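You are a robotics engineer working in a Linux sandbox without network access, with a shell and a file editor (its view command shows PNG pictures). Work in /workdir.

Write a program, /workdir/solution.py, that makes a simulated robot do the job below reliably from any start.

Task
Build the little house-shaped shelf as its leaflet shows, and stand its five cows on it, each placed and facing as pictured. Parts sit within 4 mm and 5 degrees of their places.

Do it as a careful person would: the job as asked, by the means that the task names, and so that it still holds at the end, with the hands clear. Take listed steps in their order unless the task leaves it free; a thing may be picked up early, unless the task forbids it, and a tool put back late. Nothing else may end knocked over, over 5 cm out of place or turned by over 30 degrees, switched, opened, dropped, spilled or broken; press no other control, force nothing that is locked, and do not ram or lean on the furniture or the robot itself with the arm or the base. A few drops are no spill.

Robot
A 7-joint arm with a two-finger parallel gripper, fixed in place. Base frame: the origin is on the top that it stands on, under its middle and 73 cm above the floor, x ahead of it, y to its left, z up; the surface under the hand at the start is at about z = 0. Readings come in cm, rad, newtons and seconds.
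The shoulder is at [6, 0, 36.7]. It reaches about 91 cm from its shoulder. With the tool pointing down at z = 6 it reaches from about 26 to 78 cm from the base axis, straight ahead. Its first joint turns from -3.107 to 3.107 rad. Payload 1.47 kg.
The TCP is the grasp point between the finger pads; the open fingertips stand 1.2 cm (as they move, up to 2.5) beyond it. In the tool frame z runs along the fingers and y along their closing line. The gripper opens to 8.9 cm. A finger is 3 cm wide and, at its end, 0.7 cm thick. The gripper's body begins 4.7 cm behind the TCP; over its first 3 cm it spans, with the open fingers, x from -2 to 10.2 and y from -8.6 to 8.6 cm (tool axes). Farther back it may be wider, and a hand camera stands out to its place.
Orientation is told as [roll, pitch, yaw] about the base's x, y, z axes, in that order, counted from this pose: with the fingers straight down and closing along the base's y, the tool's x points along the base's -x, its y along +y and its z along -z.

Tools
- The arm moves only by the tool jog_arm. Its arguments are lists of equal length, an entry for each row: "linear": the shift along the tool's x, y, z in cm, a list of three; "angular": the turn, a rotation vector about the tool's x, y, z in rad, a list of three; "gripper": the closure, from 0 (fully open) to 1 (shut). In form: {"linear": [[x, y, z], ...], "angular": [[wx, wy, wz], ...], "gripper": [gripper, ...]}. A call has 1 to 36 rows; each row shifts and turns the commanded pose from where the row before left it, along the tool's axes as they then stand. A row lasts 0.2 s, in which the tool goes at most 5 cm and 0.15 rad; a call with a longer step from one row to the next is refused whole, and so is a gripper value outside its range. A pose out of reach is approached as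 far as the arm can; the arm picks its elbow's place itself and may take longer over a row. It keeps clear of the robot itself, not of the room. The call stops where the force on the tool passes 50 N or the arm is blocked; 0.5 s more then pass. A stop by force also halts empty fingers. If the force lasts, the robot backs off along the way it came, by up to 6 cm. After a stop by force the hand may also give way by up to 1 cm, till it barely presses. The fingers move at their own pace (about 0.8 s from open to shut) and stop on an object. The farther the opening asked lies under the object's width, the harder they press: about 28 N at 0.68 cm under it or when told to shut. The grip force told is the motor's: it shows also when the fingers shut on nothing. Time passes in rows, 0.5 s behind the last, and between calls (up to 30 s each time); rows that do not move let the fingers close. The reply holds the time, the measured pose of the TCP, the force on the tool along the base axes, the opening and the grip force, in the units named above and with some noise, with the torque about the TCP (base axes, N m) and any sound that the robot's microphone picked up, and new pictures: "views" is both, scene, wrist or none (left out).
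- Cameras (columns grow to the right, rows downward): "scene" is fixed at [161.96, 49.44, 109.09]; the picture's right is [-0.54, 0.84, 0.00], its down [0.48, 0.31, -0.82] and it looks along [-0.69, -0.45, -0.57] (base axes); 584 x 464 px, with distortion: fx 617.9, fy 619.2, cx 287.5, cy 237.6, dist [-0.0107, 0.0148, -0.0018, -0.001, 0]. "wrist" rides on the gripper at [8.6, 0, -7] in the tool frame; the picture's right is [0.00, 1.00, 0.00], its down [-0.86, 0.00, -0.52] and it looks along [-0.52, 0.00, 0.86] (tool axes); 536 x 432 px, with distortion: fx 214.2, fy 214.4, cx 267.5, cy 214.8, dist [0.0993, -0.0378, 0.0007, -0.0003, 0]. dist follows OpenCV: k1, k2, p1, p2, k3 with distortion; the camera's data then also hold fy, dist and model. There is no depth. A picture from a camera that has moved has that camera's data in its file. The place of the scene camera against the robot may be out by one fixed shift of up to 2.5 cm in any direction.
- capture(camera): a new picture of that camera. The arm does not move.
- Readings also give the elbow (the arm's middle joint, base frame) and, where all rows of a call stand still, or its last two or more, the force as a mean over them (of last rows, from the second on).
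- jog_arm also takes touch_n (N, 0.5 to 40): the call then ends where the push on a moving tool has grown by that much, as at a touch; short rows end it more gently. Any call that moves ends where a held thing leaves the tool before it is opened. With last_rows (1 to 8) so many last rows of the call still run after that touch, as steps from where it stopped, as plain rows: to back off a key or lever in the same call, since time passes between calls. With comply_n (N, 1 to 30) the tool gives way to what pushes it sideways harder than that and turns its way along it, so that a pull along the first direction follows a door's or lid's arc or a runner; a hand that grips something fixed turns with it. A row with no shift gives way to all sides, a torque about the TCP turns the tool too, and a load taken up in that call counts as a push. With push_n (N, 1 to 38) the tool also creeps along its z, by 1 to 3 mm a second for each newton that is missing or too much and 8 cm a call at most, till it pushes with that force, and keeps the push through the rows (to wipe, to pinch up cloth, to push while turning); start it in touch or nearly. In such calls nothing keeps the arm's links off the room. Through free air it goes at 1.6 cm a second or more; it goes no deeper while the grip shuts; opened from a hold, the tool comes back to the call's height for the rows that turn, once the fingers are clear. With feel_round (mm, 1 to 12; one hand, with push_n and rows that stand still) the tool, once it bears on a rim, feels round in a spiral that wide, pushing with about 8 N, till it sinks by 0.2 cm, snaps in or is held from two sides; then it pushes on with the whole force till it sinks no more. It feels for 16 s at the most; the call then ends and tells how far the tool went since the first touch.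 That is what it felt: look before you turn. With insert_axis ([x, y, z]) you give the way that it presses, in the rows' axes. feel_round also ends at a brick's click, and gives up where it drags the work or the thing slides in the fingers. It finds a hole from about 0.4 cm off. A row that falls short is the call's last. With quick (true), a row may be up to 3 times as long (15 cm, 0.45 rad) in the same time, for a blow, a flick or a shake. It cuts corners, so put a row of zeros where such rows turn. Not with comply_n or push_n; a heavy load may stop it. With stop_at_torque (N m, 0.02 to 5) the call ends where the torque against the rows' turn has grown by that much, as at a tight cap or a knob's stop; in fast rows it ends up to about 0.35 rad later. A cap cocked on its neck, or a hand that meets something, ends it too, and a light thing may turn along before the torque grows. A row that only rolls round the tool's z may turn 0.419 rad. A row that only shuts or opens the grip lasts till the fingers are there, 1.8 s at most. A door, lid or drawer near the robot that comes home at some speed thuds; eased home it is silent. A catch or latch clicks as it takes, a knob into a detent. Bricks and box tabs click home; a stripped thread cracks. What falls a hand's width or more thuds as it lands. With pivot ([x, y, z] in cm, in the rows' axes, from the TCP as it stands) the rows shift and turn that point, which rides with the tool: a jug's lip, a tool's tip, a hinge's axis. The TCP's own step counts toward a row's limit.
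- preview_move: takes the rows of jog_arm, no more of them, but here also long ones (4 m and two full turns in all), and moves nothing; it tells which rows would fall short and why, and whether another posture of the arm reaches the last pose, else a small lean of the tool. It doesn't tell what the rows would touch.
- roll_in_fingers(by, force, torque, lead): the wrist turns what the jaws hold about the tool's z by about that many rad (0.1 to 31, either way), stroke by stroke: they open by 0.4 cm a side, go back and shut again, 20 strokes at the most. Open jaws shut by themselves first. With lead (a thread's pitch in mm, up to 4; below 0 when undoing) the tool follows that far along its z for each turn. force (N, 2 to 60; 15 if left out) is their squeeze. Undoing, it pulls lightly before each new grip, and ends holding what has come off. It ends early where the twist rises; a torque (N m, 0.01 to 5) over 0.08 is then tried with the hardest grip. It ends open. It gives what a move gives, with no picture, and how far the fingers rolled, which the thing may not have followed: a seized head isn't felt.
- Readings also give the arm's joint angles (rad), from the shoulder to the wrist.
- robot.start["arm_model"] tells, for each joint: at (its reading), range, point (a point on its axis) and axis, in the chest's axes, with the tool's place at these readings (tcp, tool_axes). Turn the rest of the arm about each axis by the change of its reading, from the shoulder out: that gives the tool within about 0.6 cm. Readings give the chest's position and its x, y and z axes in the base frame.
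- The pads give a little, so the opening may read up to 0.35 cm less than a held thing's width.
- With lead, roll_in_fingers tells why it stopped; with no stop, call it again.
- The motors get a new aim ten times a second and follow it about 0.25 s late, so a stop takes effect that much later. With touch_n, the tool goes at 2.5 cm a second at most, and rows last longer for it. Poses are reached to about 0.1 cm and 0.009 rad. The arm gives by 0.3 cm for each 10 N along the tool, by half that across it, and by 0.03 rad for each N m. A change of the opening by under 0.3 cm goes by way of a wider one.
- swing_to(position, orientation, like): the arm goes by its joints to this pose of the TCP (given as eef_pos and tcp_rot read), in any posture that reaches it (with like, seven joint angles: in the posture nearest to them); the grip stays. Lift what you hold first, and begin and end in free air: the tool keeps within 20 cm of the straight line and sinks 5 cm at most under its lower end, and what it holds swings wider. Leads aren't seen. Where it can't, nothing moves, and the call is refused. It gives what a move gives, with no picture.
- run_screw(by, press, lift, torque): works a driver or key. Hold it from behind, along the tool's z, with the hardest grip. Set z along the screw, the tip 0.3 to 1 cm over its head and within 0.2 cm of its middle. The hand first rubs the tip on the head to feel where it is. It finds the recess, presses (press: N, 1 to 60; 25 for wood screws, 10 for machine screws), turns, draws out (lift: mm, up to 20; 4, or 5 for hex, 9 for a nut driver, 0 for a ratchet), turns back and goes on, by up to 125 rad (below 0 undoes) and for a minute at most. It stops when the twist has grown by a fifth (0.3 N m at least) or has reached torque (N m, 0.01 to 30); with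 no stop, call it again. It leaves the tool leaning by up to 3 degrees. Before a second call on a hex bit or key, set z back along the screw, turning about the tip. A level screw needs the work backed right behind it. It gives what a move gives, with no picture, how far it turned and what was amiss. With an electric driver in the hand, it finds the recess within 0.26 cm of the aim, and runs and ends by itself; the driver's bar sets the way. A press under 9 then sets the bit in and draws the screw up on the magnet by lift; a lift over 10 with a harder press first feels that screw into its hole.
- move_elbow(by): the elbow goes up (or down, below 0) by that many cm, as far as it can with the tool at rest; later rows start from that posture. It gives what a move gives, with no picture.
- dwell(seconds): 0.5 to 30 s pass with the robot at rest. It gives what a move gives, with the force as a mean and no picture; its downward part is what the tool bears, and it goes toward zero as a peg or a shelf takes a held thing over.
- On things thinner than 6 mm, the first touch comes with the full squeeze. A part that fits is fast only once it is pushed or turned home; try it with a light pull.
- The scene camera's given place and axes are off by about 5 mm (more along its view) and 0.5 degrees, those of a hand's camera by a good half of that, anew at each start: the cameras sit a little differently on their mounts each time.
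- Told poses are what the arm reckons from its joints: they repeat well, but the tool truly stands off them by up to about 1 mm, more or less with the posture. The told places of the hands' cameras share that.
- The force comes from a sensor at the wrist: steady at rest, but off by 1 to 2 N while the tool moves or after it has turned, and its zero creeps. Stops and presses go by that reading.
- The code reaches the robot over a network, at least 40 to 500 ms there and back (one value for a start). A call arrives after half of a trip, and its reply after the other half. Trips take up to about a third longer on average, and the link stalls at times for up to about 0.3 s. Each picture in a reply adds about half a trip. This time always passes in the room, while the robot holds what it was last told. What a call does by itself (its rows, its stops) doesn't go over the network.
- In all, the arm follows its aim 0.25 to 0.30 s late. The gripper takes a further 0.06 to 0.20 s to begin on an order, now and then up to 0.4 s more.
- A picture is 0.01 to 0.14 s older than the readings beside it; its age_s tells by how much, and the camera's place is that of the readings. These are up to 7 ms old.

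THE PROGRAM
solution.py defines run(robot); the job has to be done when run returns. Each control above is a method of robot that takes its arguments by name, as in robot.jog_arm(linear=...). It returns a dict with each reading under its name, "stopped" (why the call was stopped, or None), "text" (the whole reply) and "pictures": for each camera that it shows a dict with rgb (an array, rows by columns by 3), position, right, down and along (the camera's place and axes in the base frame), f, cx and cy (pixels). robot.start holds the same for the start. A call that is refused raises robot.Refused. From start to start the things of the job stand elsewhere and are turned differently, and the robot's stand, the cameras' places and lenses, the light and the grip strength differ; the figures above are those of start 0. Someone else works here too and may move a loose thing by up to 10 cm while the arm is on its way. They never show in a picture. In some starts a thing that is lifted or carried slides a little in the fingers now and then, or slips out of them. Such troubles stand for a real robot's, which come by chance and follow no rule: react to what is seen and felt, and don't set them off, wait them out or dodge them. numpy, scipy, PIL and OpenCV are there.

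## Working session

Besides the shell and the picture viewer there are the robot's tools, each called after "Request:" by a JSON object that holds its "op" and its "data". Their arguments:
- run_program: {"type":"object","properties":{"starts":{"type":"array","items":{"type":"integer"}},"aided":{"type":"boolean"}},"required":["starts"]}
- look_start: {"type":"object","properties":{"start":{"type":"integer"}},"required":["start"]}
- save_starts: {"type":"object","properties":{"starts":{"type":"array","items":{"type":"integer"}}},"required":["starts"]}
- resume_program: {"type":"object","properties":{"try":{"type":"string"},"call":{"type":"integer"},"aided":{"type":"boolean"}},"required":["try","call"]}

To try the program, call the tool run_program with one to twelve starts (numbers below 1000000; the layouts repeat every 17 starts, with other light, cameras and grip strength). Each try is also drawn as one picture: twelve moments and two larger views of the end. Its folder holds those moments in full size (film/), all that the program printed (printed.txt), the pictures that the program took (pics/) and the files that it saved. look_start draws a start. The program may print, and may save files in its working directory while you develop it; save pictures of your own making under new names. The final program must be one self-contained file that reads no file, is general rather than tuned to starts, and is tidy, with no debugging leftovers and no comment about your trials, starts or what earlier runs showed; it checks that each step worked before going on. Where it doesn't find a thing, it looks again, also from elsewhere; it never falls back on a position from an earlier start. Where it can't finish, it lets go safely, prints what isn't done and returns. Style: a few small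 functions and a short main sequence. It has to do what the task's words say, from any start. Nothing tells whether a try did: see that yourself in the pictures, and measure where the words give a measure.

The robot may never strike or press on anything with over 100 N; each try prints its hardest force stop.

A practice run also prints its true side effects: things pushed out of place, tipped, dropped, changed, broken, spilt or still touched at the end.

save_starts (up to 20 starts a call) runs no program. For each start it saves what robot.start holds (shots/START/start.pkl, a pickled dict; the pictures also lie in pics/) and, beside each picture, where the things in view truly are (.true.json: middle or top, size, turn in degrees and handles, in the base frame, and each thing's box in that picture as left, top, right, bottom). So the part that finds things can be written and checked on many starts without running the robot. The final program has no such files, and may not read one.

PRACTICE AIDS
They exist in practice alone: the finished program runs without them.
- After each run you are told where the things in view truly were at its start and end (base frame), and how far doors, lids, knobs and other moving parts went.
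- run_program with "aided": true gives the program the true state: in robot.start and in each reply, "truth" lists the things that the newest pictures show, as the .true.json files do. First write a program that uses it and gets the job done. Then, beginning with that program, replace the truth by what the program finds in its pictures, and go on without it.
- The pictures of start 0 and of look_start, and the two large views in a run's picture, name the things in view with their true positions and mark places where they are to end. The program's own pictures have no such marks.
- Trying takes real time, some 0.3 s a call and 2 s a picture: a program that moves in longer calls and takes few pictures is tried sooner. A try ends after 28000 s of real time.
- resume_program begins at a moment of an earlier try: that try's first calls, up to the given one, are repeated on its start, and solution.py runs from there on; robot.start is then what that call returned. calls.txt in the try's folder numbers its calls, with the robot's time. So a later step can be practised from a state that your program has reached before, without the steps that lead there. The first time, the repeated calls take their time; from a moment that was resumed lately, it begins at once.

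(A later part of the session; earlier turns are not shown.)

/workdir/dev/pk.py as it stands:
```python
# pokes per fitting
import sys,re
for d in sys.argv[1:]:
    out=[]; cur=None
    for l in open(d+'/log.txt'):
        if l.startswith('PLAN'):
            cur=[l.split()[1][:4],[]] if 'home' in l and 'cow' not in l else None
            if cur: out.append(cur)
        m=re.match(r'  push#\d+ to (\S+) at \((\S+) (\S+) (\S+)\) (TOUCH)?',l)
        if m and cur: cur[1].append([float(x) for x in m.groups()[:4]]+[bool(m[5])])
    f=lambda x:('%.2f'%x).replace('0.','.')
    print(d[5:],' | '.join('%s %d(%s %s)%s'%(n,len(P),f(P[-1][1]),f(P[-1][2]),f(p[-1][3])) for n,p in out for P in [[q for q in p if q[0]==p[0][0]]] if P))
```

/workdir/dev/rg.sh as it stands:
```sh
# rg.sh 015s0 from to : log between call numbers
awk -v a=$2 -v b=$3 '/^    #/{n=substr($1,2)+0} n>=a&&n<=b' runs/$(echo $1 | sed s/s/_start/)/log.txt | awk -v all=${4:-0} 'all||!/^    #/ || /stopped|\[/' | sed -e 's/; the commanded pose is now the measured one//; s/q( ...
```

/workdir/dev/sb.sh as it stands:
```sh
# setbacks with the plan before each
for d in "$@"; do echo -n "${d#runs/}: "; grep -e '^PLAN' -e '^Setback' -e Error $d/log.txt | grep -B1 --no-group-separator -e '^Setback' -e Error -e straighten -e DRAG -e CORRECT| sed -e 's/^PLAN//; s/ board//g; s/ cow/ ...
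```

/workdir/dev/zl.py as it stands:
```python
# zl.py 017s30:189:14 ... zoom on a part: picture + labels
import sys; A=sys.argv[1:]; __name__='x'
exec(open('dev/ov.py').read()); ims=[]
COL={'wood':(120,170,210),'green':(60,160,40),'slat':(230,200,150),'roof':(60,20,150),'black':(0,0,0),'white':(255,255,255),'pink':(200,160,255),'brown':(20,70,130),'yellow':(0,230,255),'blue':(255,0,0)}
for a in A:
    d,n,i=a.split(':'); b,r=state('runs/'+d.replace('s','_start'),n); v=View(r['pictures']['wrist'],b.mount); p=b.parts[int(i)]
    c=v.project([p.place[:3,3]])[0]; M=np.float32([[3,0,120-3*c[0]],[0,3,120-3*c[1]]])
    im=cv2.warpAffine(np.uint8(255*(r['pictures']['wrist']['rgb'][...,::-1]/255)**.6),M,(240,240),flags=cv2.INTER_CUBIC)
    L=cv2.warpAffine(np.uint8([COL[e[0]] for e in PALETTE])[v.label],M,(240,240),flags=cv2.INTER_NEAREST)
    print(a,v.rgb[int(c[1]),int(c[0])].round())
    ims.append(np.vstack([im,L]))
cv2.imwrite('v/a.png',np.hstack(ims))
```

Request:
{"op": "run_program", "data": {"starts": [35,36,37,38,39,40,42,44,45,46,47,50], "aided": true}}

```text
start 35: the program ran to its end; ended at 1205 s after 567 calls; force stops 0; side effects: none; picture: runs/019_start35/film.png
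truly, at the start (base frame, cm): green plinth middle [35.3, -31.2, 1.1], turned 178.0 degrees; grooved side board middle [62.3, -15.1, 1.7], turned 101.0 degrees; grooved side board middle [53.5, -16.8, 1.7], turned 101.0 degrees; pointed back slat middle [13.4, -26.2, 1.3], turned 159.0 degrees; pointed back slat middle [7.1, -23.8, 1.3], turned 159.0 degrees; pointed back slat middle [0.9, -21.4, 1.3], turned 159.0 degrees; sliding shelf board middle [33.7, -10.2, 0.5], turned 146.0 degrees; slotted top board middle [67.3, -35.2, 0.5], turned 163.0 degrees; gable roof middle [8.7, -45.4, 5.6], turned -179.0 degrees; little black cow middle [51.5, -39.6, 2.4], turned 62.0 degrees; little pink cow middle [60.2, -46.5, 2.4], turned -165.0 degrees; little brown cow middle [40.1, -22.3, 2.4], turned 7.0 degrees; little white cow middle [35.7, -44.7, 2.4], turned 109.0 degrees; little yellow cow middle [44.3, -43.5, 2.4], turned 170.0 degrees; cow shelf leaflet middle [35.1, -60.3, 13.3], turned -179.0 degrees; pine batten frame middle [7.2, -23.5, 0.5], turned 159.0 degrees
truly, at the end (base frame, cm): green plinth middle [35.3, -31.3, 1.1], turned 178.0 degrees; grooved side board middle [26.5, -30.5, 9.4], turned -2.0 degrees; grooved side board middle [44.1, -31.0, 9.4], turned 178.0 degrees; pointed back slat middle [35.2, -34.2, 9.3], turned -2.0 degrees; pointed back slat middle [40.4, -34.4, 9.3], turned -2.0 degrees; pointed back slat middle [30.0, -34.3, 9.3], turned -2.0 degrees; sliding shelf board middle [35.3, -30.9, 9.1], turned -2.0 degrees; slotted top board middle [35.3, -30.8, 16.5], turned 178.0 degrees; gable roof middle [35.3, -30.8, 22.6], turned -2.0 degrees; little black cow middle [39.2, -30.8, 4.6], turned 180.0 degrees; little pink cow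 middle [31.5, -30.7, 4.6], turned -1.0 degrees; little brown cow middle [39.1, -30.8, 12.0], turned 180.0 degrees; little white cow middle [31.4, -30.7, 12.0], turned 0.0 degrees; little yellow cow middle [35.3, -30.8, 19.4], turned 178.0 degrees; pine batten frame middle [57.9, -15.8, 0.5], turned -169.0 degrees; pine batten frame middle [7.2, -23.5, 0.5], turned 159.0 degrees

start 36: the program ran to its end; ended at 1378 s after 607 calls; force stops 0; side effects: none; picture: runs/019_start36/film.png
truly, at the start (base frame, cm): green plinth middle [40.3, -26.5, 1.1], turned -171.0 degrees; grooved side board middle [70.5, -13.6, 1.7], turned 90.0 degrees; grooved side board middle [61.5, -13.7, 1.7], turned 90.0 degrees; pointed back slat middle [20.8, -24.7, 1.3], turned 169.0 degrees; pointed back slat middle [14.2, -23.4, 1.3], turned 169.0 degrees; pointed back slat middle [7.6, -22.2, 1.3], turned 169.0 degrees; sliding shelf board middle [35.5, -3.8, 0.5], turned -149.0 degrees; slotted top board middle [73.0, -38.7, 0.5], turned 133.0 degrees; gable roof middle [11.6, -39.0, 5.6], turned 179.0 degrees; little black cow middle [35.0, -38.2, 2.4], turned 90.0 degrees; little pink cow middle [60.6, -27.8, 2.4], turned 86.0 degrees; little brown cow middle [27.9, -38.9, 2.4], turned 90.0 degrees; little white cow middle [39.7, -39.3, 2.4], turned -91.0 degrees; little yellow cow middle [48.8, -37.2, 2.4], turned 82.0 degrees; pine batten frame middle [66.0, -13.5, 0.5], turned -180.0 degrees
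truly, at the end (base frame, cm): green plinth middle [40.3, -26.6, 1.1], turned -171.0 degrees; grooved side board middle [31.5, -27.4, 9.4], turned 9.0 degrees; grooved side board middle [48.9, -24.7, 9.4], turned -171.0 degrees; pointed back slat middle [45.9, -28.7, 9.3], turned 9.0 degrees; pointed back slat middle [40.8, -29.5, 9.3], turned 9.0 degrees; pointed back slat middle [35.7, -30.3, 9.3], turned 9.0 degrees; sliding shelf board middle [40.2, -26.1, 9.1], turned -171.0 degrees; slotted top board middle [40.3, -26.1, 16.5], turned 9.0 degrees; gable roof middle [40.3, -26.0, 22.6], turned 9.0 degrees; little black cow middle [44.1, -25.4, 4.6], turned -169.0 degrees; little pink cow middle [36.5, -26.7, 4.6], turned 11.0 degrees; little brown cow middle [44.2, -25.6, 12.0], turned -171.0 degrees; little white cow middle [36.4, -26.9, 12.0], turned 10.0 degrees; little yellow cow middle [40.2, -26.2, 19.4], turned -171.0 degrees; pine batten frame middle [14.7, -23.2, 0.5], turned 169.0 degrees; pine batten frame middle [66.0, -13.5, 0.5], turned -180.0 degrees

start 37: the program ran to its end; ended at 1785 s after 915 calls; force stops 0; side effects: none; picture: runs/019_start37/film.png
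truly, at the start (base frame, cm): green plinth middle [44.6, -27.3, 1.1], turned -177.0 degrees; grooved side board middle [77.6, -17.1, 1.7], turned 103.0 degrees; grooved side board middle [68.8, -19.2, 1.7], turned 103.0 degrees; pointed back slat middle [25.3, -17.7, 1.3], turned -178.0 degrees; pointed back slat middle [18.6, -18.0, 1.3], turned -178.0 degrees; pointed back slat middle [11.9, -18.2, 1.3], turned -178.0 degrees; sliding shelf board middle [55.8, -6.7, 0.5], turned 88.0 degrees; slotted top board middle [74.9, -36.4, 0.5], turned -180.0 degrees; gable roof middle [20.7, -37.4, 5.6], turned -179.0 degrees; little black cow middle [38.1, -3.8, 2.4], turned -32.0 degrees; little pink cow middle [70.6, -45.5, 2.4], turned -150.0 degrees; little brown cow middle [36.5, -17.6, 2.4], turned -145.0 degrees; little white cow middle [37.3, -38.7, 2.4], turned 110.0 degrees; little yellow cow middle [46.3, -39.2, 2.4], turned 1.0 degrees; cow shelf leaflet middle [43.7, -53.9, 13.3], turned -179.0 degrees; pine batten frame middle [18.6, -17.7, 0.5], turned -178.0 degrees
truly, at the end (base frame, cm): green plinth middle [44.7, -27.4, 1.1], turned -177.0 degrees; grooved side board middle [35.9, -27.3, 9.4], turned 3.0 degrees; grooved side board middle [53.4, -26.4, 9.4], turned -177.0 degrees; pointed back slat middle [50.0, -30.0, 9.3], turned 3.0 degrees; pointed back slat middle [39.7, -30.6, 9.3], turned 3.0 degrees; pointed back slat middle [44.8, -30.3, 9.3], turned 3.0 degrees; sliding shelf board middle [44.6, -26.7, 9.1], turned 2.0 degrees; slotted top board middle [44.7, -26.9, 16.5], turned -177.0 degrees; gable roof middle [44.7, -26.8, 22.6], turned 3.0 degrees; little black cow middle [48.5, -26.5, 4.6], turned -175.0 degrees; little pink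 cow middle [40.9, -27.2, 4.6], turned 4.0 degrees; little brown cow middle [48.5, -26.7, 12.0], turned -177.0 degrees; little white cow middle [40.8, -27.1, 12.0], turned 1.0 degrees; little yellow cow middle [44.6, -27.0, 19.4], turned -177.0 degrees; pine batten frame middle [18.6, -17.6, 0.5], turned -178.0 degrees; pine batten frame middle [73.2, -18.0, 0.5], turned -167.0 degrees

start 38: the program ran to its end; ended at 1321 s after 580 calls; force stops 0; side effects: none; picture: runs/019_start38/film.png
truly, at the start (base frame, cm): green plinth middle [49.0, -25.3, 1.1], turned -178.0 degrees; grooved side board middle [81.9, -17.7, 1.7], turned 84.0 degrees; grooved side board middle [73.0, -16.8, 1.7], turned 84.0 degrees; pointed back slat middle [31.1, -24.4, 1.3], turned 174.0 degrees; pointed back slat middle [24.4, -23.7, 1.3], turned 174.0 degrees; pointed back slat middle [17.7, -23.1, 1.3], turned 174.0 degrees; sliding shelf board middle [42.1, -5.7, 0.5], turned 31.0 degrees; slotted top board middle [78.0, -34.3, 0.5], turned 177.0 degrees; gable roof middle [18.9, -48.6, 5.6], turned 90.0 degrees; little black cow middle [45.7, -34.8, 2.4], turned 91.0 degrees; little pink cow middle [64.1, -36.5, 2.4], turned 94.0 degrees; little brown cow middle [59.1, -13.2, 2.4], turned -13.0 degrees; little white cow middle [55.2, -37.6, 2.4], turned 91.0 degrees; little yellow cow middle [39.1, -37.4, 2.4], turned -174.0 degrees; pine batten frame middle [24.4, -23.4, 0.5], turned 174.0 degrees
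truly, at the end (base frame, cm): green plinth middle [49.0, -25.3, 1.1], turned -178.0 degrees; grooved side board middle [40.2, -25.1, 9.4], turned 2.0 degrees; grooved side board middle [57.8, -24.6, 9.4], turned -178.0 degrees; pointed back slat middle [43.9, -28.7, 9.3], turned 2.0 degrees; pointed back slat middle [54.2, -28.1, 9.3], turned 2.0 degrees; pointed back slat middle [49.1, -28.3, 9.3], turned 2.0 degrees; sliding shelf board middle [48.9, -25.0, 9.1], turned -178.0 degrees; slotted top board middle [49.0, -24.8, 16.5], turned -178.0 degrees; gable roof middle [49.0, -24.9, 22.6], turned -178.0 degrees; little black cow middle [52.9, -24.6, 4.6], turned -177.0 degrees; little pink cow middle [45.1, -25.1, 4.6], turned 4.0 degrees; little brown cow middle [52.9, -24.7, 12.0], turned -177.0 degrees; little white cow middle [44.8, -25.0, 12.0], turned -1.0 degrees; little yellow cow middle [48.9, -24.8, 19.4], turned -178.0 degrees; pine batten frame middle [24.7, -23.4, 0.5], turned 174.0 degrees; pine batten frame middle [77.4, -17.0, 0.5], turned 174.0 degrees

start 39: the program ran to its end; ended at 1302 s after 631 calls; force stops 0; side effects: none; picture: runs/019_start39/film.png
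truly, at the start (base frame, cm): green plinth middle [40.8, -29.1, 1.1], turned -175.0 degrees; grooved side board middle [71.2, -25.9, 1.7], turned 107.0 degrees; grooved side board middle [62.6, -28.5, 1.7], turned 107.0 degrees; pointed back slat middle [18.9, -21.7, 1.3], turned -169.0 degrees; pointed back slat middle [12.3, -22.9, 1.3], turned -169.0 degrees; pointed back slat middle [5.7, -24.1, 1.3], turned -169.0 degrees; sliding shelf board middle [39.0, -12.4, 0.5], turned -40.0 degrees; slotted top board middle [62.1, -46.2, 0.5], turned 175.0 degrees; gable roof middle [8.4, -42.4, 5.6], turned 179.0 degrees; little black cow middle [35.8, -46.2, 2.4], turned -92.0 degrees; little pink cow middle [44.5, -42.2, 2.4], turned 16.0 degrees; little brown cow middle [27.6, -41.4, 2.4], turned 108.0 degrees; little white cow middle [34.9, -39.3, 2.4], turned -5.0 degrees; little yellow cow middle [53.5, -13.7, 2.4], turned -62.0 degrees; starred arch middle [-11.0, -31.0, 3.2], turned -90.0 degrees; pine batten frame middle [12.3, -22.6, 0.5], turned -169.0 degrees
truly, at the end (base frame, cm): green plinth middle [40.8, -29.1, 1.1], turned -175.0 degrees; grooved side board middle [32.0, -29.4, 9.4], turned 5.0 degrees; grooved side board middle [49.5, -27.8, 9.4], turned -175.0 degrees; pointed back slat middle [35.9, -32.5, 9.3], turned 5.0 degrees; pointed back slat middle [46.3, -31.6, 9.3], turned 5.0 degrees; pointed back slat middle [41.1, -32.0, 9.3], turned 5.0 degrees; sliding shelf board middle [40.8, -28.6, 9.1], turned 5.0 degrees; slotted top board middle [40.8, -28.6, 16.5], turned -175.0 degrees; gable roof middle [40.8, -28.6, 22.6], turned 5.0 degrees; little black cow middle [44.7, -28.2, 4.6], turned -173.0 degrees; little pink cow middle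 [36.9, -28.9, 4.6], turned 5.0 degrees; little brown cow middle [44.8, -28.2, 12.0], turned -172.0 degrees; little white cow middle [36.8, -29.0, 12.0], turned 4.0 degrees; little yellow cow middle [40.8, -28.6, 19.4], turned -175.0 degrees; pine batten frame middle [66.8, -27.0, 0.5], turned -163.0 degrees; pine batten frame middle [12.8, -22.5, 0.5], turned -169.0 degrees

start 40: the program ran to its end; ended at 1215 s after 573 calls; force stops 0; side effects: none; picture: runs/019_start40/film.png
truly, at the start (base frame, cm): green plinth middle [34.9, -27.7, 1.1], turned 176.0 degrees; grooved side board middle [64.2, -22.9, 1.7], turned 82.0 degrees; grooved side board middle [55.3, -21.6, 1.7], turned 82.0 degrees; pointed back slat middle [17.4, -22.0, 1.3], turned 177.0 degrees; pointed back slat middle [10.7, -21.6, 1.3], turned 177.0 degrees; pointed back slat middle [4.0, -21.2, 1.3], turned 177.0 degrees; sliding shelf board middle [32.3, -11.4, 0.5], turned 151.0 degrees; slotted top board middle [65.0, -40.8, 0.5], turned 180.0 degrees; gable roof middle [8.5, -42.5, 5.6], turned -180.0 degrees; little black cow middle [63.9, -55.3, 2.4], turned -4.0 degrees; little pink cow middle [46.2, -37.8, 2.4], turned 99.0 degrees; little brown cow middle [2.5, -49.4, 2.4], turned -151.0 degrees; little white cow middle [31.4, -41.4, 2.4], turned 6.0 degrees; little yellow cow middle [45.7, -44.8, 2.4], turned 147.0 degrees; pine batten frame middle [59.8, -22.1, 0.5], turned 172.0 degrees; pine batten frame middle [10.7, -21.3, 0.5], turned 177.0 degrees
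truly, at the end (base frame, cm): green plinth middle [34.9, -27.7, 1.1], turned 176.0 degrees; grooved side board middle [26.1, -26.7, 9.4], turned -4.0 degrees; grooved side board middle [43.7, -27.8, 9.4], turned 176.0 degrees; pointed back slat middle [29.5, -30.4, 9.3], turned -4.0 degrees; pointed back slat middle [34.7, -30.7, 9.3], turned -3.0 degrees; pointed back slat middle [39.9, -31.0, 9.3], turned -4.0 degrees; sliding shelf board middle [34.9, -27.4, 9.1], turned -4.0 degrees; slotted top board middle [34.9, -27.3, 16.5], turned 176.0 degrees; gable roof middle [35.0, -27.3, 22.6], turned -4.0 degrees; little black cow middle [38.9, -27.4, 4.6], turned 177.0 degrees; little pink cow middle [31.1, -27.1, 4.6], turned -3.0 degrees; little brown cow middle [38.9, -27.5, 12.0], turned 177.0 degrees; little white cow middle [31.0, -27.1, 12.0], turned -2.0 degrees; little yellow cow middle [34.9, -27.4, 19.4], turned 176.0 degrees; pine batten frame middle [59.8, -22.1, 0.5], turned 172.0 degrees; pine batten frame middle [10.7, -21.3, 0.5], turned 177.0 degrees

start 42: the program ran to its end; ended at 1400 s after 712 calls; force stops 0; side effects: none; picture: runs/019_start42/film.png
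truly, at the start (base frame, cm): green plinth middle [37.1, -28.4, 1.1], turned 173.0 degrees; grooved side board middle [67.2, -28.2, 1.7], turned 104.0 degrees; grooved side board middle [58.4, -30.4, 1.7], turned 104.0 degrees; pointed back slat middle [17.7, -26.8, 1.3], turned -180.0 degrees; pointed back slat middle [11.0, -26.8, 1.3], turned -180.0 degrees; pointed back slat middle [4.3, -26.8, 1.3], turned -180.0 degrees; sliding shelf board middle [41.3, -14.0, 0.5], turned 155.0 degrees; slotted top board middle [64.6, -45.0, 0.5], turned 1.0 degrees; gable roof middle [5.8, -40.7, 5.6], turned 179.0 degrees; little black cow middle [27.7, -43.5, 2.4], turned 107.0 degrees; little pink cow middle [49.7, -41.8, 2.4], turned 104.0 degrees; little brown cow middle [8.2, -48.9, 2.4], turned 133.0 degrees; little white cow middle [20.1, -14.6, 2.4], turned -3.0 degrees; little yellow cow middle [37.1, -44.8, 2.4], turned 101.0 degrees; pine batten frame middle [11.0, -26.5, 0.5], turned -180.0 degrees; cow shelf leaflet middle [34.8, -60.9, 13.3], turned -180.0 degrees
truly, at the end (base frame, cm): green plinth middle [37.0, -28.5, 1.1], turned 173.0 degrees; grooved side board middle [28.3, -26.9, 9.4], turned -7.0 degrees; grooved side board middle [45.8, -29.1, 9.4], turned 173.0 degrees; pointed back slat middle [41.8, -32.0, 9.3], turned -7.0 degrees; pointed back slat middle [31.5, -31.0, 9.3], turned -7.0 degrees; pointed back slat middle [36.6, -31.4, 9.3], turned -7.0 degrees; sliding shelf board middle [37.0, -28.1, 9.1], turned -7.0 degrees; slotted top board middle [37.0, -28.0, 16.5], turned -7.0 degrees; gable roof middle [37.1, -28.0, 22.6], turned -7.0 degrees; little black cow middle [40.8, -28.5, 4.6], turned 173.0 degrees; little pink cow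 middle [33.2, -27.7, 4.6], turned -7.0 degrees; little brown cow middle [40.9, -28.5, 12.0], turned 174.0 degrees; little white cow middle [33.1, -27.5, 12.0], turned -3.0 degrees; little yellow cow middle [36.9, -28.1, 19.4], turned 173.0 degrees; pine batten frame middle [62.8, -29.1, 0.5], turned -166.0 degrees; pine batten frame middle [10.6, -26.4, 0.5], turned -180.0 degrees

start 44: the program ran to its end; ended at 1149 s after 494 calls; force stops 0; side effects: none; picture: runs/019_start44/film.png
truly, at the start (base frame, cm): green plinth middle [39.0, -24.0, 1.1], turned 177.0 degrees; grooved side board middle [69.8, -17.1, 1.7], turned 101.0 degrees; grooved side board middle [61.0, -18.9, 1.7], turned 101.0 degrees; pointed back slat middle [22.8, -21.8, 1.3], turned -180.0 degrees; pointed back slat middle [16.1, -21.8, 1.3], turned -180.0 degrees; pointed back slat middle [9.4, -21.8, 1.3], turned -180.0 degrees; sliding shelf board middle [38.9, -4.2, 0.5], turned -81.0 degrees; slotted top board middle [72.8, -35.1, 0.5], turned -171.0 degrees; gable roof middle [5.6, -38.4, 5.6], turned 1.0 degrees; little black cow middle [29.1, -10.5, 2.4], turned -163.0 degrees; little pink cow middle [67.8, -49.4, 2.4], turned 120.0 degrees; little brown cow middle [25.5, -39.9, 2.4], turned -72.0 degrees; little white cow middle [35.4, -37.5, 2.4], turned 175.0 degrees; little yellow cow middle [55.4, -38.0, 2.4], turned 109.0 degrees; pine batten frame middle [16.1, -21.5, 0.5], turned -180.0 degrees; starred arch middle [-11.0, -26.0, 3.2], turned -90.0 degrees
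truly, at the end (base frame, cm): green plinth middle [38.9, -24.1, 1.1], turned 177.0 degrees; grooved side board middle [30.2, -23.1, 9.4], turned -3.0 degrees; grooved side board middle [47.7, -24.0, 9.4], turned 177.0 degrees; pointed back slat middle [43.9, -27.3, 9.3], turned -3.0 degrees; pointed back slat middle [33.6, -27.0, 9.3], turned -3.0 degrees; pointed back slat middle [38.8, -27.0, 9.3], turned -3.0 degrees; sliding shelf board middle [38.9, -23.7, 9.1], turned 177.0 degrees; slotted top board middle [38.9, -23.6, 16.5], turned 177.0 degrees; gable roof middle [39.0, -23.6, 22.6], turned -3.0 degrees; little black cow middle [42.7, -23.7, 4.6], turned 177.0 degrees; little pink cow middle [35.1, -23.5, 4.6], turned -3.0 degrees; little brown cow middle [43.2, -23.9, 12.0], turned 176.0 degrees; little white cow middle [35.1, -23.4, 12.0], turned 1.0 degrees; little yellow cow middle [38.8, -23.7, 19.4], turned 177.0 degrees; pine batten frame middle [65.3, -17.8, 0.5], turned -169.0 degrees; pine batten frame middle [16.2, -21.4, 0.5], turned -180.0 degrees

start 45: the program ran to its end; ended at 1286 s after 616 calls; force stops 0; side effects: none; picture: runs/019_start45/film.png
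truly, at the start (base frame, cm): green plinth middle [40.2, 29.3, 1.1], turned 10.0 degrees; grooved side board middle [11.8, 28.7, 1.7], turned -95.0 degrees; grooved side board middle [20.8, 27.9, 1.7], turned -95.0 degrees; pointed back slat middle [60.8, 23.4, 1.3], turned -7.0 degrees; pointed back slat middle [67.5, 22.6, 1.3], turned -7.0 degrees; pointed back slat middle [74.1, 21.7, 1.3], turned -7.0 degrees; sliding shelf board middle [43.3, 8.4, 0.5], turned 42.0 degrees; slotted top board middle [-1.3, 28.0, 0.5], turned 90.0 degrees; gable roof middle [66.2, 45.5, 5.6], turned -3.0 degrees; little black cow middle [41.4, 42.5, 2.4], turned -63.0 degrees; little pink cow middle [26.4, 45.6, 2.4], turned -71.0 degrees; little brown cow middle [50.2, 41.0, 2.4], turned -109.0 degrees; little white cow middle [33.4, 40.8, 2.4], turned 98.0 degrees; little yellow cow middle [33.7, 47.5, 2.4], turned 24.0 degrees; pine batten frame middle [16.3, 28.1, 0.5], turned -5.0 degrees; cow shelf leaflet middle [39.5, 60.9, 13.3], turned 0.0 degrees
truly, at the end (base frame, cm): green plinth middle [40.0, 29.2, 1.1], turned 10.0 degrees; grooved side board middle [31.4, 27.2, 9.4], turned 10.0 degrees; grooved side board middle [48.8, 30.3, 9.4], turned -170.0 degrees; pointed back slat middle [34.4, 31.3, 9.3], turned -170.0 degrees; pointed back slat middle [44.7, 33.0, 9.3], turned -170.0 degrees; pointed back slat middle [39.5, 32.1, 9.3], turned -170.0 degrees; sliding shelf board middle [40.1, 28.9, 9.1], turned -170.0 degrees; slotted top board middle [40.1, 28.8, 16.5], turned 10.0 degrees; gable roof middle [40.1, 28.8, 22.6], turned 10.0 degrees; little black cow middle [36.3, 28.2, 4.6], turned 10.0 degrees; little pink cow middle [43.9, 29.5, 4.6], turned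 -168.0 degrees; little brown cow middle [36.3, 28.0, 12.0], turned 13.0 degrees; little white cow middle [43.9, 29.4, 12.0], turned -168.0 degrees; little yellow cow middle [40.3, 28.8, 19.4], turned 10.0 degrees; pine batten frame middle [16.3, 28.1, 0.5], turned -5.0 degrees; pine batten frame middle [67.7, 22.2, 0.5], turned -7.0 degrees

start 46: the program ran to its end; ended at 1567 s after 752 calls; force stops 0; side effects: none; picture: runs/019_start46/film.png
truly, at the start (base frame, cm): green plinth middle [49.1, -31.8, 1.1], turned 179.0 degrees; grooved side board middle [81.8, -22.3, 1.7], turned 90.0 degrees; grooved side board middle [72.8, -22.3, 1.7], turned 90.0 degrees; pointed back slat middle [31.8, -23.4, 1.3], turned 164.0 degrees; pointed back slat middle [25.4, -21.6, 1.3], turned 164.0 degrees; pointed back slat middle [18.9, -19.8, 1.3], turned 164.0 degrees; sliding shelf board middle [55.5, -20.3, 0.5], turned 179.0 degrees; slotted top board middle [76.2, -40.5, 0.5], turned 154.0 degrees; gable roof middle [19.0, -53.8, 5.6], turned -84.0 degrees; little black cow middle [26.8, -42.8, 2.4], turned 89.0 degrees; little pink cow middle [60.4, -42.5, 2.4], turned 90.0 degrees; little brown cow middle [45.9, -11.7, 2.4], turned -125.0 degrees; little white cow middle [54.3, -41.6, 2.4], turned 143.0 degrees; little yellow cow middle [32.8, -37.2, 2.4], turned -77.0 degrees; pine batten frame middle [25.4, -21.3, 0.5], turned 164.0 degrees
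truly, at the end (base frame, cm): green plinth middle [48.9, -31.9, 1.1], turned 179.0 degrees; grooved side board middle [40.1, -31.3, 9.4], turned -1.0 degrees; grooved side board middle [57.7, -31.5, 9.4], turned 180.0 degrees; pointed back slat middle [54.1, -34.9, 9.3], turned -1.0 degrees; pointed back slat middle [43.7, -34.8, 9.3], turned -1.0 degrees; pointed back slat middle [48.9, -34.9, 9.3], turned -1.0 degrees; sliding shelf board middle [48.9, -31.4, 9.1], turned 0.0 degrees; slotted top board middle [48.9, -31.4, 16.5], turned 179.0 degrees; gable roof middle [49.0, -31.4, 22.6], turned -1.0 degrees; little black cow middle [52.7, -31.4, 4.6], turned 179.0 degrees; little pink cow middle [45.0, -31.6, 4.6], turned 0.0 degrees; little brown cow middle [52.9, -31.4, 12.0], turned -180.0 degrees; little white cow middle [44.9, -31.5, 12.0], turned -4.0 degrees; little yellow cow middle [48.8, -31.5, 19.4], turned 179.0 degrees; pine batten frame middle [26.0, -21.5, 0.5], turned 164.0 degrees; pine batten frame middle [77.3, -22.0, 0.5], turned 180.0 degrees

start 47: the program ran to its end; ended at 873 s after 373 calls; force stops 0; side effects: none; picture: runs/019_start47/film.png
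truly, at the start (base frame, cm): green plinth middle [41.6, -6.2, 1.1], turned -134.0 degrees; grooved side board middle [23.6, 9.0, 1.7], turned -128.0 degrees; grooved side board middle [30.6, 3.4, 1.7], turned -128.0 degrees; pointed back slat middle [52.9, -29.7, 1.3], turned -30.0 degrees; pointed back slat middle [58.7, -33.0, 1.3], turned -30.0 degrees; pointed back slat middle [64.5, -36.4, 1.3], turned -30.0 degrees; sliding shelf board middle [44.7, -19.2, 0.5], turned 56.0 degrees; slotted top board middle [40.5, 17.5, 0.5], turned -50.0 degrees; gable roof middle [78.0, -16.1, 5.6], turned 129.0 degrees; little black cow middle [63.0, 1.9, 2.4], turned -119.0 degrees; little pink cow middle [53.8, -9.4, 2.4], turned 163.0 degrees; little brown cow middle [63.3, -5.8, 2.4], turned -130.0 degrees; little white cow middle [46.7, 27.8, 2.4], turned 153.0 degrees; little yellow cow middle [55.7, 5.8, 2.4], turned 153.0 degrees; cow shelf leaflet middle [71.0, 15.1, 13.3], turned -45.0 degrees; pine batten frame middle [27.0, 6.1, 0.5], turned -38.0 degrees
truly, at the end (base frame, cm): green plinth middle [43.2, -7.7, 1.1], turned -126.0 degrees; grooved side board middle [37.6, -14.4, 9.4], turned 54.0 degrees; grooved side board middle [47.8, -0.6, 9.4], turned -126.0 degrees; pointed back slat middle [52.9, -29.7, 1.3], turned -30.0 degrees; pointed back slat middle [58.7, -33.0, 1.3], turned -30.0 degrees; pointed back slat middle [64.5, -36.4, 1.3], turned -30.0 degrees; sliding shelf board middle [39.5, -4.7, 5.9], turned 44.0 degrees; slotted top board middle [40.5, 17.5, 0.5], turned -50.0 degrees; gable roof middle [78.0, -16.1, 5.6], turned 129.0 degrees; little black cow middle [45.2, -4.3, 4.6], turned -126.0 degrees; little pink cow middle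 [40.5, -10.1, 4.6], turned 53.0 degrees; little brown cow middle [63.3, -5.8, 2.4], turned -130.0 degrees; little white cow middle [46.7, 27.8, 2.4], turned 153.0 degrees; little yellow cow middle [55.7, 5.8, 2.4], turned 153.0 degrees; pine batten frame middle [27.0, 6.1, 0.5], turned -38.0 degrees; cow shelf leaflet middle [71.0, 15.1, 13.3], turned -45.0 degrees

start 50: the program ran to its end; ended at 1370 s after 646 calls; force stops 0; side effects: none; picture: runs/019_start50/film.png
truly, at the start (base frame, cm): green plinth middle [45.5, -25.5, 1.1], turned -180.0 degrees; grooved side board middle [76.4, -14.2, 1.7], turned 112.0 degrees; grooved side board middle [68.0, -17.6, 1.7], turned 112.0 degrees; pointed back slat middle [23.0, -18.2, 1.3], turned -171.0 degrees; pointed back slat middle [16.4, -19.3, 1.3], turned -171.0 degrees; pointed back slat middle [9.8, -20.4, 1.3], turned -171.0 degrees; sliding shelf board middle [50.3, -9.1, 0.5], turned -85.0 degrees; slotted top board middle [75.9, -33.5, 0.5], turned 173.0 degrees; gable roof middle [15.5, -36.2, 5.6], turned -3.0 degrees; little black cow middle [69.8, -42.6, 2.4], turned 110.0 degrees; little pink cow middle [60.1, -35.6, 2.4], turned 78.0 degrees; little brown cow middle [36.9, -40.9, 2.4], turned 136.0 degrees; little white cow middle [38.6, -34.6, 2.4], turned 8.0 degrees; little yellow cow middle [47.7, -40.7, 2.4], turned -136.0 degrees; pine batten frame middle [16.4, -19.0, 0.5], turned -171.0 degrees; cow shelf leaflet middle [43.1, -56.2, 13.3], turned 180.0 degrees
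truly, at the end (base frame, cm): green plinth middle [45.5, -25.5, 1.1], turned 180.0 degrees; grooved side board middle [36.7, -25.0, 9.4], turned 0.0 degrees; grooved side board middle [54.4, -25.0, 9.4], turned 180.0 degrees; pointed back slat middle [50.7, -28.4, 9.3], turned 0.0 degrees; pointed back slat middle [40.3, -28.4, 9.3], turned 0.0 degrees; pointed back slat middle [45.6, -28.4, 9.3], turned 0.0 degrees; sliding shelf board middle [45.6, -24.9, 9.1], turned 178.0 degrees; slotted top board middle [75.9, -33.5, 0.5], turned 173.0 degrees; gable roof middle [15.5, -36.2, 5.6], turned -3.0 degrees; little black cow middle [49.3, -25.0, 4.6], turned -180.0 degrees; little pink cow middle [41.8, -25.0, 4.6], turned -1.0 degrees; little brown cow middle [49.7, -24.8, 12.0], turned -178.0 degrees; little white cow middle [38.6, -34.6, 2.4], turned 8.0 degrees; little yellow cow middle [47.7, -40.7, 2.4], turned -136.0 degrees; pine batten frame middle [15.8, -19.0, 0.5], turned -171.0 degrees; pine batten frame middle [72.1, -15.7, 0.5], turned -158.0 degrees
```

```bash
cd /workdir; W=700 sh dev/sb.sh runs/019_*; python dev/pk.py runs/019_* | sed 's/([^)]*)[-.0-9]*//g'; ls runs/019_start47 | grep -v pkl
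```

```text
019_start35: #278 slat:8 g1|#332 straighten|

019_start36: #471 top:5 g2|!top is not where it was|

019_start37: #133 black:14 g4|!black is not where it was|#348 slat:9 g0|!part slipped out of the fingers|#382 slat:9 g0|!slat does not go in|

019_start38: #41 side:3 g2|#76 side:4 DRAG P|

019_start39: #307 slat:9 g1|#367 straighten|#491 yellow:10 g0|!part slipped out of the fingers|

019_start40: #352 brown:2 g0 P|#388 straighten|

019_start42: #171 shelf:6 g1|!part slipped out of the fingers|#374 slat:9 g0|#427 straighten|#438 straighten|#449 straighten|#449 brown:12 g1 P|!part slipped out of the fingers|#491 straighten|#502 straighten|#526 brown:12 g4|#568 straighten|

019_start44: 
019_start45: #319 slat:8 g0|#373 straighten|#462 top:5 g0|!as the top now sits in the fingers, the h|

019_start46: #41 side:4 g2|#77 side:3 DRAG P|#100 side:3 g16 P|!part slipped out of the fingers|#191 pink:11 g0 P|!pink is not where it was|#248 pink:11 g14 P|!pink is not where it was|#412 slat:9 g0|#472 straighten|#483 straighten|#483 brown:12 g4|#521 straighten|#651 yellow:10 g4|!part slipped out of the fingers|

019_start47: #169 shelf:6 g1|!shelf did not stay where it was put|12x !hand cannot get at the black|

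019_start50: #343 slat:9 g0|#394 straighten|#394 brown:12 g4|!brown is not where it was|#429 straighten|#429 brown:12 g4|!brown is not where it was|#453 brown:12 g4|!brown is not where it was|#475 brown:12 g5|!brown is not where it was|#498 brown:12 g5|!brown is not where it was|#521 brown:12 g5|!brown is not where it was|#544 brown:12 g8|!brown is not where it was|#567 brown:12 g8|!brown is not where it was|#590 brown:12 g8|!brown is not where it was|#613 brown:12 g4|2x !hand cannot get at the brown|

019_start35 side 2 | side 1 | shel 1 | slat 1 | slat 1 | slat 1 | top 1 | roof 1
019_start36 side 1 | side 1 | shel 2 | slat 1 | slat 1 | slat 1 | top 1 | roof 1
019_start37 side 1 | side 1 | shel 1 | slat 1 | slat 1 | slat 30 | slat 1 | top 1 | roof 1
019_start38 side 1 | side 1 | shel 1 | slat 1 | slat 1 | slat 1 | top 1 | roof 1
019_start39 side 1 | side 1 | shel 1 | slat 1 | slat 1 | slat 2 | top 1 | roof 1
019_start40 side 1 | side 1 | shel 1 | slat 2 | slat 1 | slat 1 | top 1 | roof 2
019_start42 side 1 | side 1 | shel 1 | slat 1 | slat 2 | slat 1 | top 1 | roof 1
019_start44 side 1 | side 1 | shel 2 | slat 1 | slat 1 | slat 1 | top 1 | roof 1
019_start45 side 1 | side 1 | shel 1 | slat 1 | slat 1 | slat 1 | top 1 | roof 1
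019_start46 side 1 | side 1 | shel 1 | slat 2 | slat 2 | slat 2 | top 1 | roof 1
019_start47 side 1 | side 1 | shel 1
019_start50 side 1 | side 1 | shel 1 | slat 1 | slat 2 | slat 1
calls.txt
film
film.png
log.txt
pics
printed.txt
solution.py
```

```bash
cd /workdir; sh dev/rg.sh 019s47 183 226 1 | cut -c1-130 | grep -v 'TRUE.*cow' | head -80
```

```text
#183 swi 0  t441 (36.31 .54 11.19) F(-.2 -.6 -.5) w 5.59 21.7   
#184 jog 1 V t442 (36.30 .55 11.20) F(.1 -.3 -.5) w 5.59 22.2   
hold#184 q0.80/0.99 v0.38 (-.02 -.01 .04)(-.0 1.4 -.0)
#185 swi 0  t444 (35.75 8.06 11.19) F(.0 .3 -.8) w 5.59 21.5   
#186 jog 1 V t445 (35.78 8.03 11.19) F(-.3 .3 -.4) w 5.59 21.6   
#187 jog 15  t449 (35.85 7.94 21.29) F(.2 -.4 -.6) w 5.59 21.5   
#188 swi 0  t450 (36.42 .46 21.20) F(-.1 -.1 -.6) w 5.59 21.9   
#189 jog 1 V t451 (36.42 .50 21.20) F(.1 .1 -.7) w 5.59 21.5   
TRUE side (8.8 -.4 9.4) .0 0
#190 jog 1  t453 (36.31 .47 21.18) F(.4 .5 -.8) w 5.59 21.4   
#191 jog 15  t457 (36.33 .61 11.14) F(.1 -.4 -.3) w 5.59 21.3   
#192 jog 3 touch=10 t458 (37.30 -.46 11.14) F(.3 -.0 -.9) w 5.59 21.1   
#193 jog 1 V t459 (37.30 -.43 11.16) F(.1 -.1 -.9) w 5.59 21.4   
TRUE side (8.8 -.5 9.4) .0 0
#194 jog 3  t461 (37.74 -.80 11.24) F(.2 .4 -.8) w 5.59 21.7   
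#195 jog 1  t462 (37.80 -.92 11.19) F(.1 .1 -1.0) w 5.59 21.7   
#196 jog 1  t463 (37.78 -.91 11.18) F(.4 .2 -.9) w 5.59 21.5   
#197 jog 1  t464 (37.63 -.87 11.27) F(.3 -.0 -.8) w 5.59 21.4   
#198 jog 22 touch=4 t469 (38.39 -1.59 11.22) F(.1 -1.0 -.3) w 5.59 21.6  st 19 
push#198 to 4.80 at (.067 .021 5.058) TOUCH
#199 jog 1 V t470 (38.40 -1.56 11.31) F(-.3 -.7 -.7) w 5.59 21.7   
TRUE green plinth (41.7 -6.3 1.1) .0 0
TRUE side (8.9 .0 9.5) .0 3
TRUE side (-8.7 -.7 9.4) .0 0
house#199 q0.99 v0.24 (.04 .13 -.02)(-.0 .0 .5)
#200 jog 11 touch=4 t474 (38.42 -1.48 11.12) F(-.1 -.4 -.2) w 5.59 21.0  st 11 
#201 jog 1  t475 (38.43 -1.48 11.12) F(.1 -.3 -.4) w 5.59 22.1   
#202 jog 31 touch=10 t482 (40.65 -3.67 11.10) F(1.0 -1.7 .4) w 5.59 21.8   
push#202 to 2.20 at (-.054 -.083 2.099) 
#203 jog 4  t484 (40.68 -3.69 11.03) F(.4 -.1 .1) w 6.12 .1   
#204 jog 1 V t485 (40.68 -3.69 11.03) F(.4 -.1 -.3) w 6.12 .0   
TRUE green plinth (43.2 -7.7 1.1) .0 0
TRUE side (8.7 .5 9.4) .0 0
TRUE side (-8.3 -1.6 9.4) .0 3
TRUE shelf (.4 -4.8 5.9) -10.0 22
house#204 q0.00 v0.16 (.00 -.00 .00)(.0 .0 .0)
#205 jog 24 touch=4 t491 (42.40 -5.37 11.01) F(-.1 -.4 .4) w 6.12 .0   
push#205 to .00 at (-.026 -.166 -.091) 
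#206 jog 4  t493 (42.40 -5.35 11.02) F(-.1 -.3 .2) w 6.12 .2   
#207 jog 10  t496 (42.35 -5.41 15.46) F(.1 .2 -.1) w 6.12 .1   
#208 jog 12  t499 (42.40 -5.43 23.58) F(-.4 -.1 .3) w 6.12 .1   
#209 swi 0  t501 (41.34 -6.09 23.11) F(-1.2 .8 .9) w 6.12 .0   
#210 jog 1 V t502 (41.37 -6.04 23.11) F(-.9 .7 .8) w 6.12 .0   
#211 swi 0  t504 (38.19 -2.48 22.30) F(-1.6 .5 .5) w 6.12 .1   
#212 jog 1 V t505 (38.20 -2.49 22.30) F(-1.7 1.0 .7) w 6.12 .1   
house#212 q0.06 v0.63 (.00 -.00 .00)(.0 .0 .0)
verify#212 shelf 6 q0.19 v0.36 (-.11 .33 .01)(.0 .0 7.2)
Setback: the shelf board did not stay where it was put
#213 jog 4  t509 (38.20 -2.49 22.30) F(-1.5 1.1 .6) w 6.12 .1   
#214 jog 1  t510 (38.20 -2.49 22.30) F(-1.2 1.2 .9) w 6.12 .1   
#215 jog 2  t511 (38.16 -2.50 23.32) F(-1.5 .5 .4) w 6.12 .0   
#216 swi 0  t513 (37.14 2.86 23.82) F(-1.5 .5 -.5) w 6.12 .0   
#217 jog 1 V t514 (37.11 2.82 23.80) F(-1.5 .4 -.2) w 6.12 .2   
#218 swi 0  t516 (36.39 -.40 24.11) F(-1.6 .4 .8) w 6.12 .0   
#219 swi 0  t518 (37.42 -4.55 26.42) F(-1.8 .8 1.2) w 6.12 .2   
#220 jog 1 V t519 (37.44 -4.53 26.42) F(-2.2 .8 1.1) w 6.12 .1   
house#220 q0.46 v0.65 (-.16 1.99 -.01)(.0 -.1 7.2)
stock#220 side  3 q0.99 v0.51 (-.01 -.07 .05)(.2 -.2 -1.0)
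stock#220 side  4 q1.00 v0.53 (.38 -.04 .02)(.2 2.6 -.2)
stock#220 pink  11 q0.00 v0.30 (-.03 .03 .00)(.0 .0 .2)
stock#220 black 14 q0.00 v0.48 (.00 .00 .00)(.0 .0 -.0)
#221 swi 0  t524 (37.98 -5.58 26.17) F(-.5 .3 -.1) w 6.12 .0   
#222 swi 0  t526 (38.62 -6.57 25.89) F(-.2 -.4 -.5) w 6.12 .1   
#223 swi 0  t528 (39.40 -7.33 25.45) F(-.0 -.3 .2) w 6.12 .1   
#224 swi 0  t531 (40.31 -8.13 24.95) F(-.5 .5 1.0) w 6.12 .1   
#225 jog 1 V t532 (40.28 -8.03 24.96) F(-.9 .8 1.1) w 6.12 .0   
TRUE side (8.7 -.6 9.4) .0 0
TRUE side (-8.4 -.5 9.4) .0 3
TRUE shelf (-.2 -4.8 5.9) -10.0 22
#226 swi 0  t534 (41.90 -7.16 25.07) F(-.3 .2 .3) w 6.12 .0   
```

```bash
cd /workdir; grep -h 'push.*to 4.80' runs/01[89]_*/log.txt | awk '{print $8,$9}' | tr '\n' ' '; echo; sh dev/rg.sh 019s47 221 275 | cut -c1-190 | grep -v -e 'TRUE' -e 'stock.*side' | head -20; ls runs/019_start47/r2[2-5]*.pkl | tr '\n' ' ' | sed 's/runs.019_start47.//g'; rm -f v/a.png; python dev/ov.py v/a.png 019s47:199,220,225,$(ls runs/019_start47/r3*.pkl | tail -1 | grep -o '3[0-9][0-9]')
```

```text
          TOUCH                                            TOUCH    
find#231 shelf  False FALLEN q0.02 v0.43 (41.4 -6.1 9.1)(-134 -0 -0) [([39.5, -4.7, 5.9], 44.0, 22)]
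find#241 shelf  False FALLEN q0.01 v0.52 (41.4 -6.1 9.1)(-134 -0 -0) [([39.5, -4.7, 5.9], 44.0, 22)]
find#264 shelf  True FALLEN q0.57 v0.66 (39.2 -3.3 4.3)(45 -21 63) [([39.5, -4.7, 5.9], 44.0, 22)]
r220.pkl r225.pkl r228.pkl r231.pkl r235.pkl r238.pkl r241.pkl r244.pkl r246.pkl r248.pkl r250.pkl r255.pkl r258.pkl 
```

View /workdir/v/a.png

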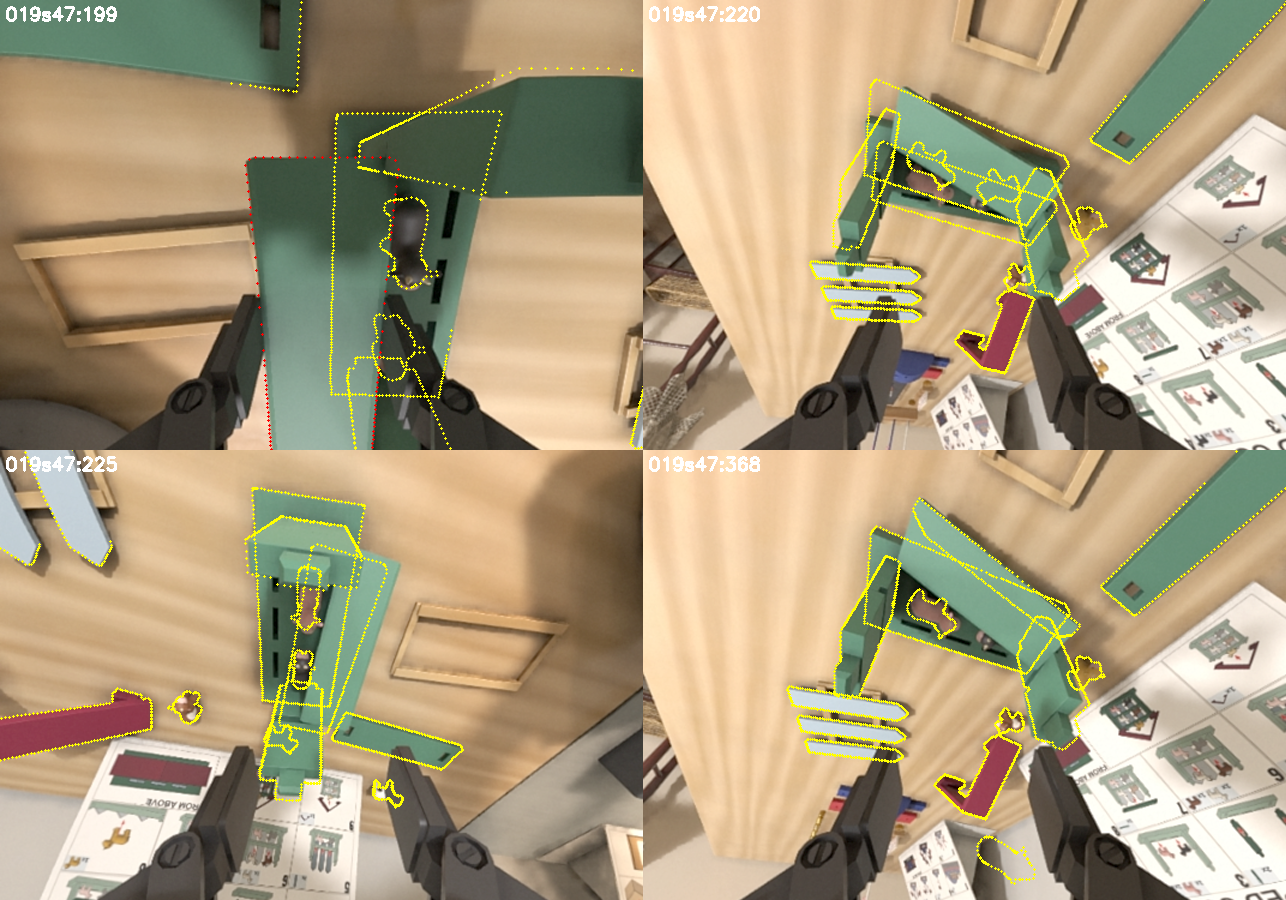

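```bash
cd /workdir; grep -A4 'push.*to 4.80.*TOUCH' runs/018_*/log.txt | grep -e push -e house | cut -c1-120;  grep -h 'push.*to 4.80' runs/019_*/log.txt | awk '{print $7}' | tr '\n' ' '; echo; sh dev/rg.sh 019s50 394 460 | cut -c1-190 | grep -v -e 'TRUE' -e 'stock' | head -14;  sh dev/rg.sh 019s50 613 650 | cut -c1-190 | grep -v -e 'TRUE s' -e 'stock' | head -20; rm -f v/a.png; python dev/zl.py 019s50:$(grep -m1 -o 'check#[0-9]* brown' runs/019_start50/log.txt | grep -o '[0-9]*'):12
```

```text
runs/018_start28/log.txt:  push#226 to 4.80 at (0.078 0.111 5.293) TOUCH
4.786) 4.720) 4.738) 4.739) 4.776) 4.730) 4.804) 4.777) 4.723) 4.801) 4.744) 4.819) 5.058) 4.847) 
PLAN#394 straighten
PLAN#394 brown cow : 12 g4 home
check#399 brown  q0.21 v1.00 c0.00 (.13 -.03 -.00)(-.0 -.0 -1.5)
find#399 brown  False  q0.18 v1.00 (.00 .00 .00)(-.0 -.0 .0) [([36.9, -40.9, 2.4], 136.0, 0)]
find#399 brown  False  q0.18 v1.00 (.00 .00 .00)(-.0 -.0 .0) [([36.9, -40.9, 2.4], 136.0, 0)]
Setback: the brown cow is not where it was
find#418 brown  True FALLEN q0.58 v1.00 (36.9 -40.9 2.4)(136 -0 -0) [([36.9, -40.9, 2.4], 136.0, 0)]
PLAN#429 straighten
PLAN#429 brown cow : 12 g4 home
check#434 brown  q0.11 v1.00 c0.00 (.10 -.04 -.00)(.0 .0 4.1)
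find#434 brown  False  q0.10 v1.00 (.00 .00 .00)(-.0 .0 .0) [([36.9, -40.9, 2.4], 136.0, 0)]
find#434 brown  False  q0.10 v1.00 (.00 .00 .00)(-.0 .0 .0) [([36.9, -40.9, 2.4], 136.0, 0)]
Setback: the brown cow is not where it was
find#453 brown  True FALLEN q0.54 v1.00 (36.9 -40.9 2.4)(137 0 -0) [([36.9, -40.9, 2.4], 136.0, 0)]
find#613 brown  True FALLEN q0.55 v1.00 (36.9 -40.9 2.4)(136 -0 -0) [([36.9, -40.9, 2.4], 136.0, 0)]
PLAN#613 brown cow : 12 g4 home
check#616 brown  q0.37 v1.00 c0.00 (.06 -.02 -.00)(-.0 -.0 -1.0)
find#616 brown  True  q0.36 v1.00 (-.06 .02 -.00)(.0 .0 -1.0) 
TRUE brown cow (-3.9 -.9 24.5) -2.0 13
#627 jog 12 touch=4 t1336 (50.62 -24.18 13.62) F(.4 .1 .5) w 2.04 27.8  st 12 
push#627 to -.10 at (-.141 -.056 .122) TOUCH
TRUE brown cow (-4.2 -.6 12.0) 2.0 0
verify#634 brown 12 q0.83 v0.97 (-.19 -.23 .02)(-.2 .7 1.7)
Setback: the hand cannot get at the brown cow
Setback: the hand cannot get at the brown cow
Not done: the brown cow is not in its place.
Not done: the white cow is not in its place.
Not done: the top board is not in its place.
Not done: the yellow cow is not in its place.
Not done: the roof is not in its place.
019s50:399:12 [71. 41. 27.]
```

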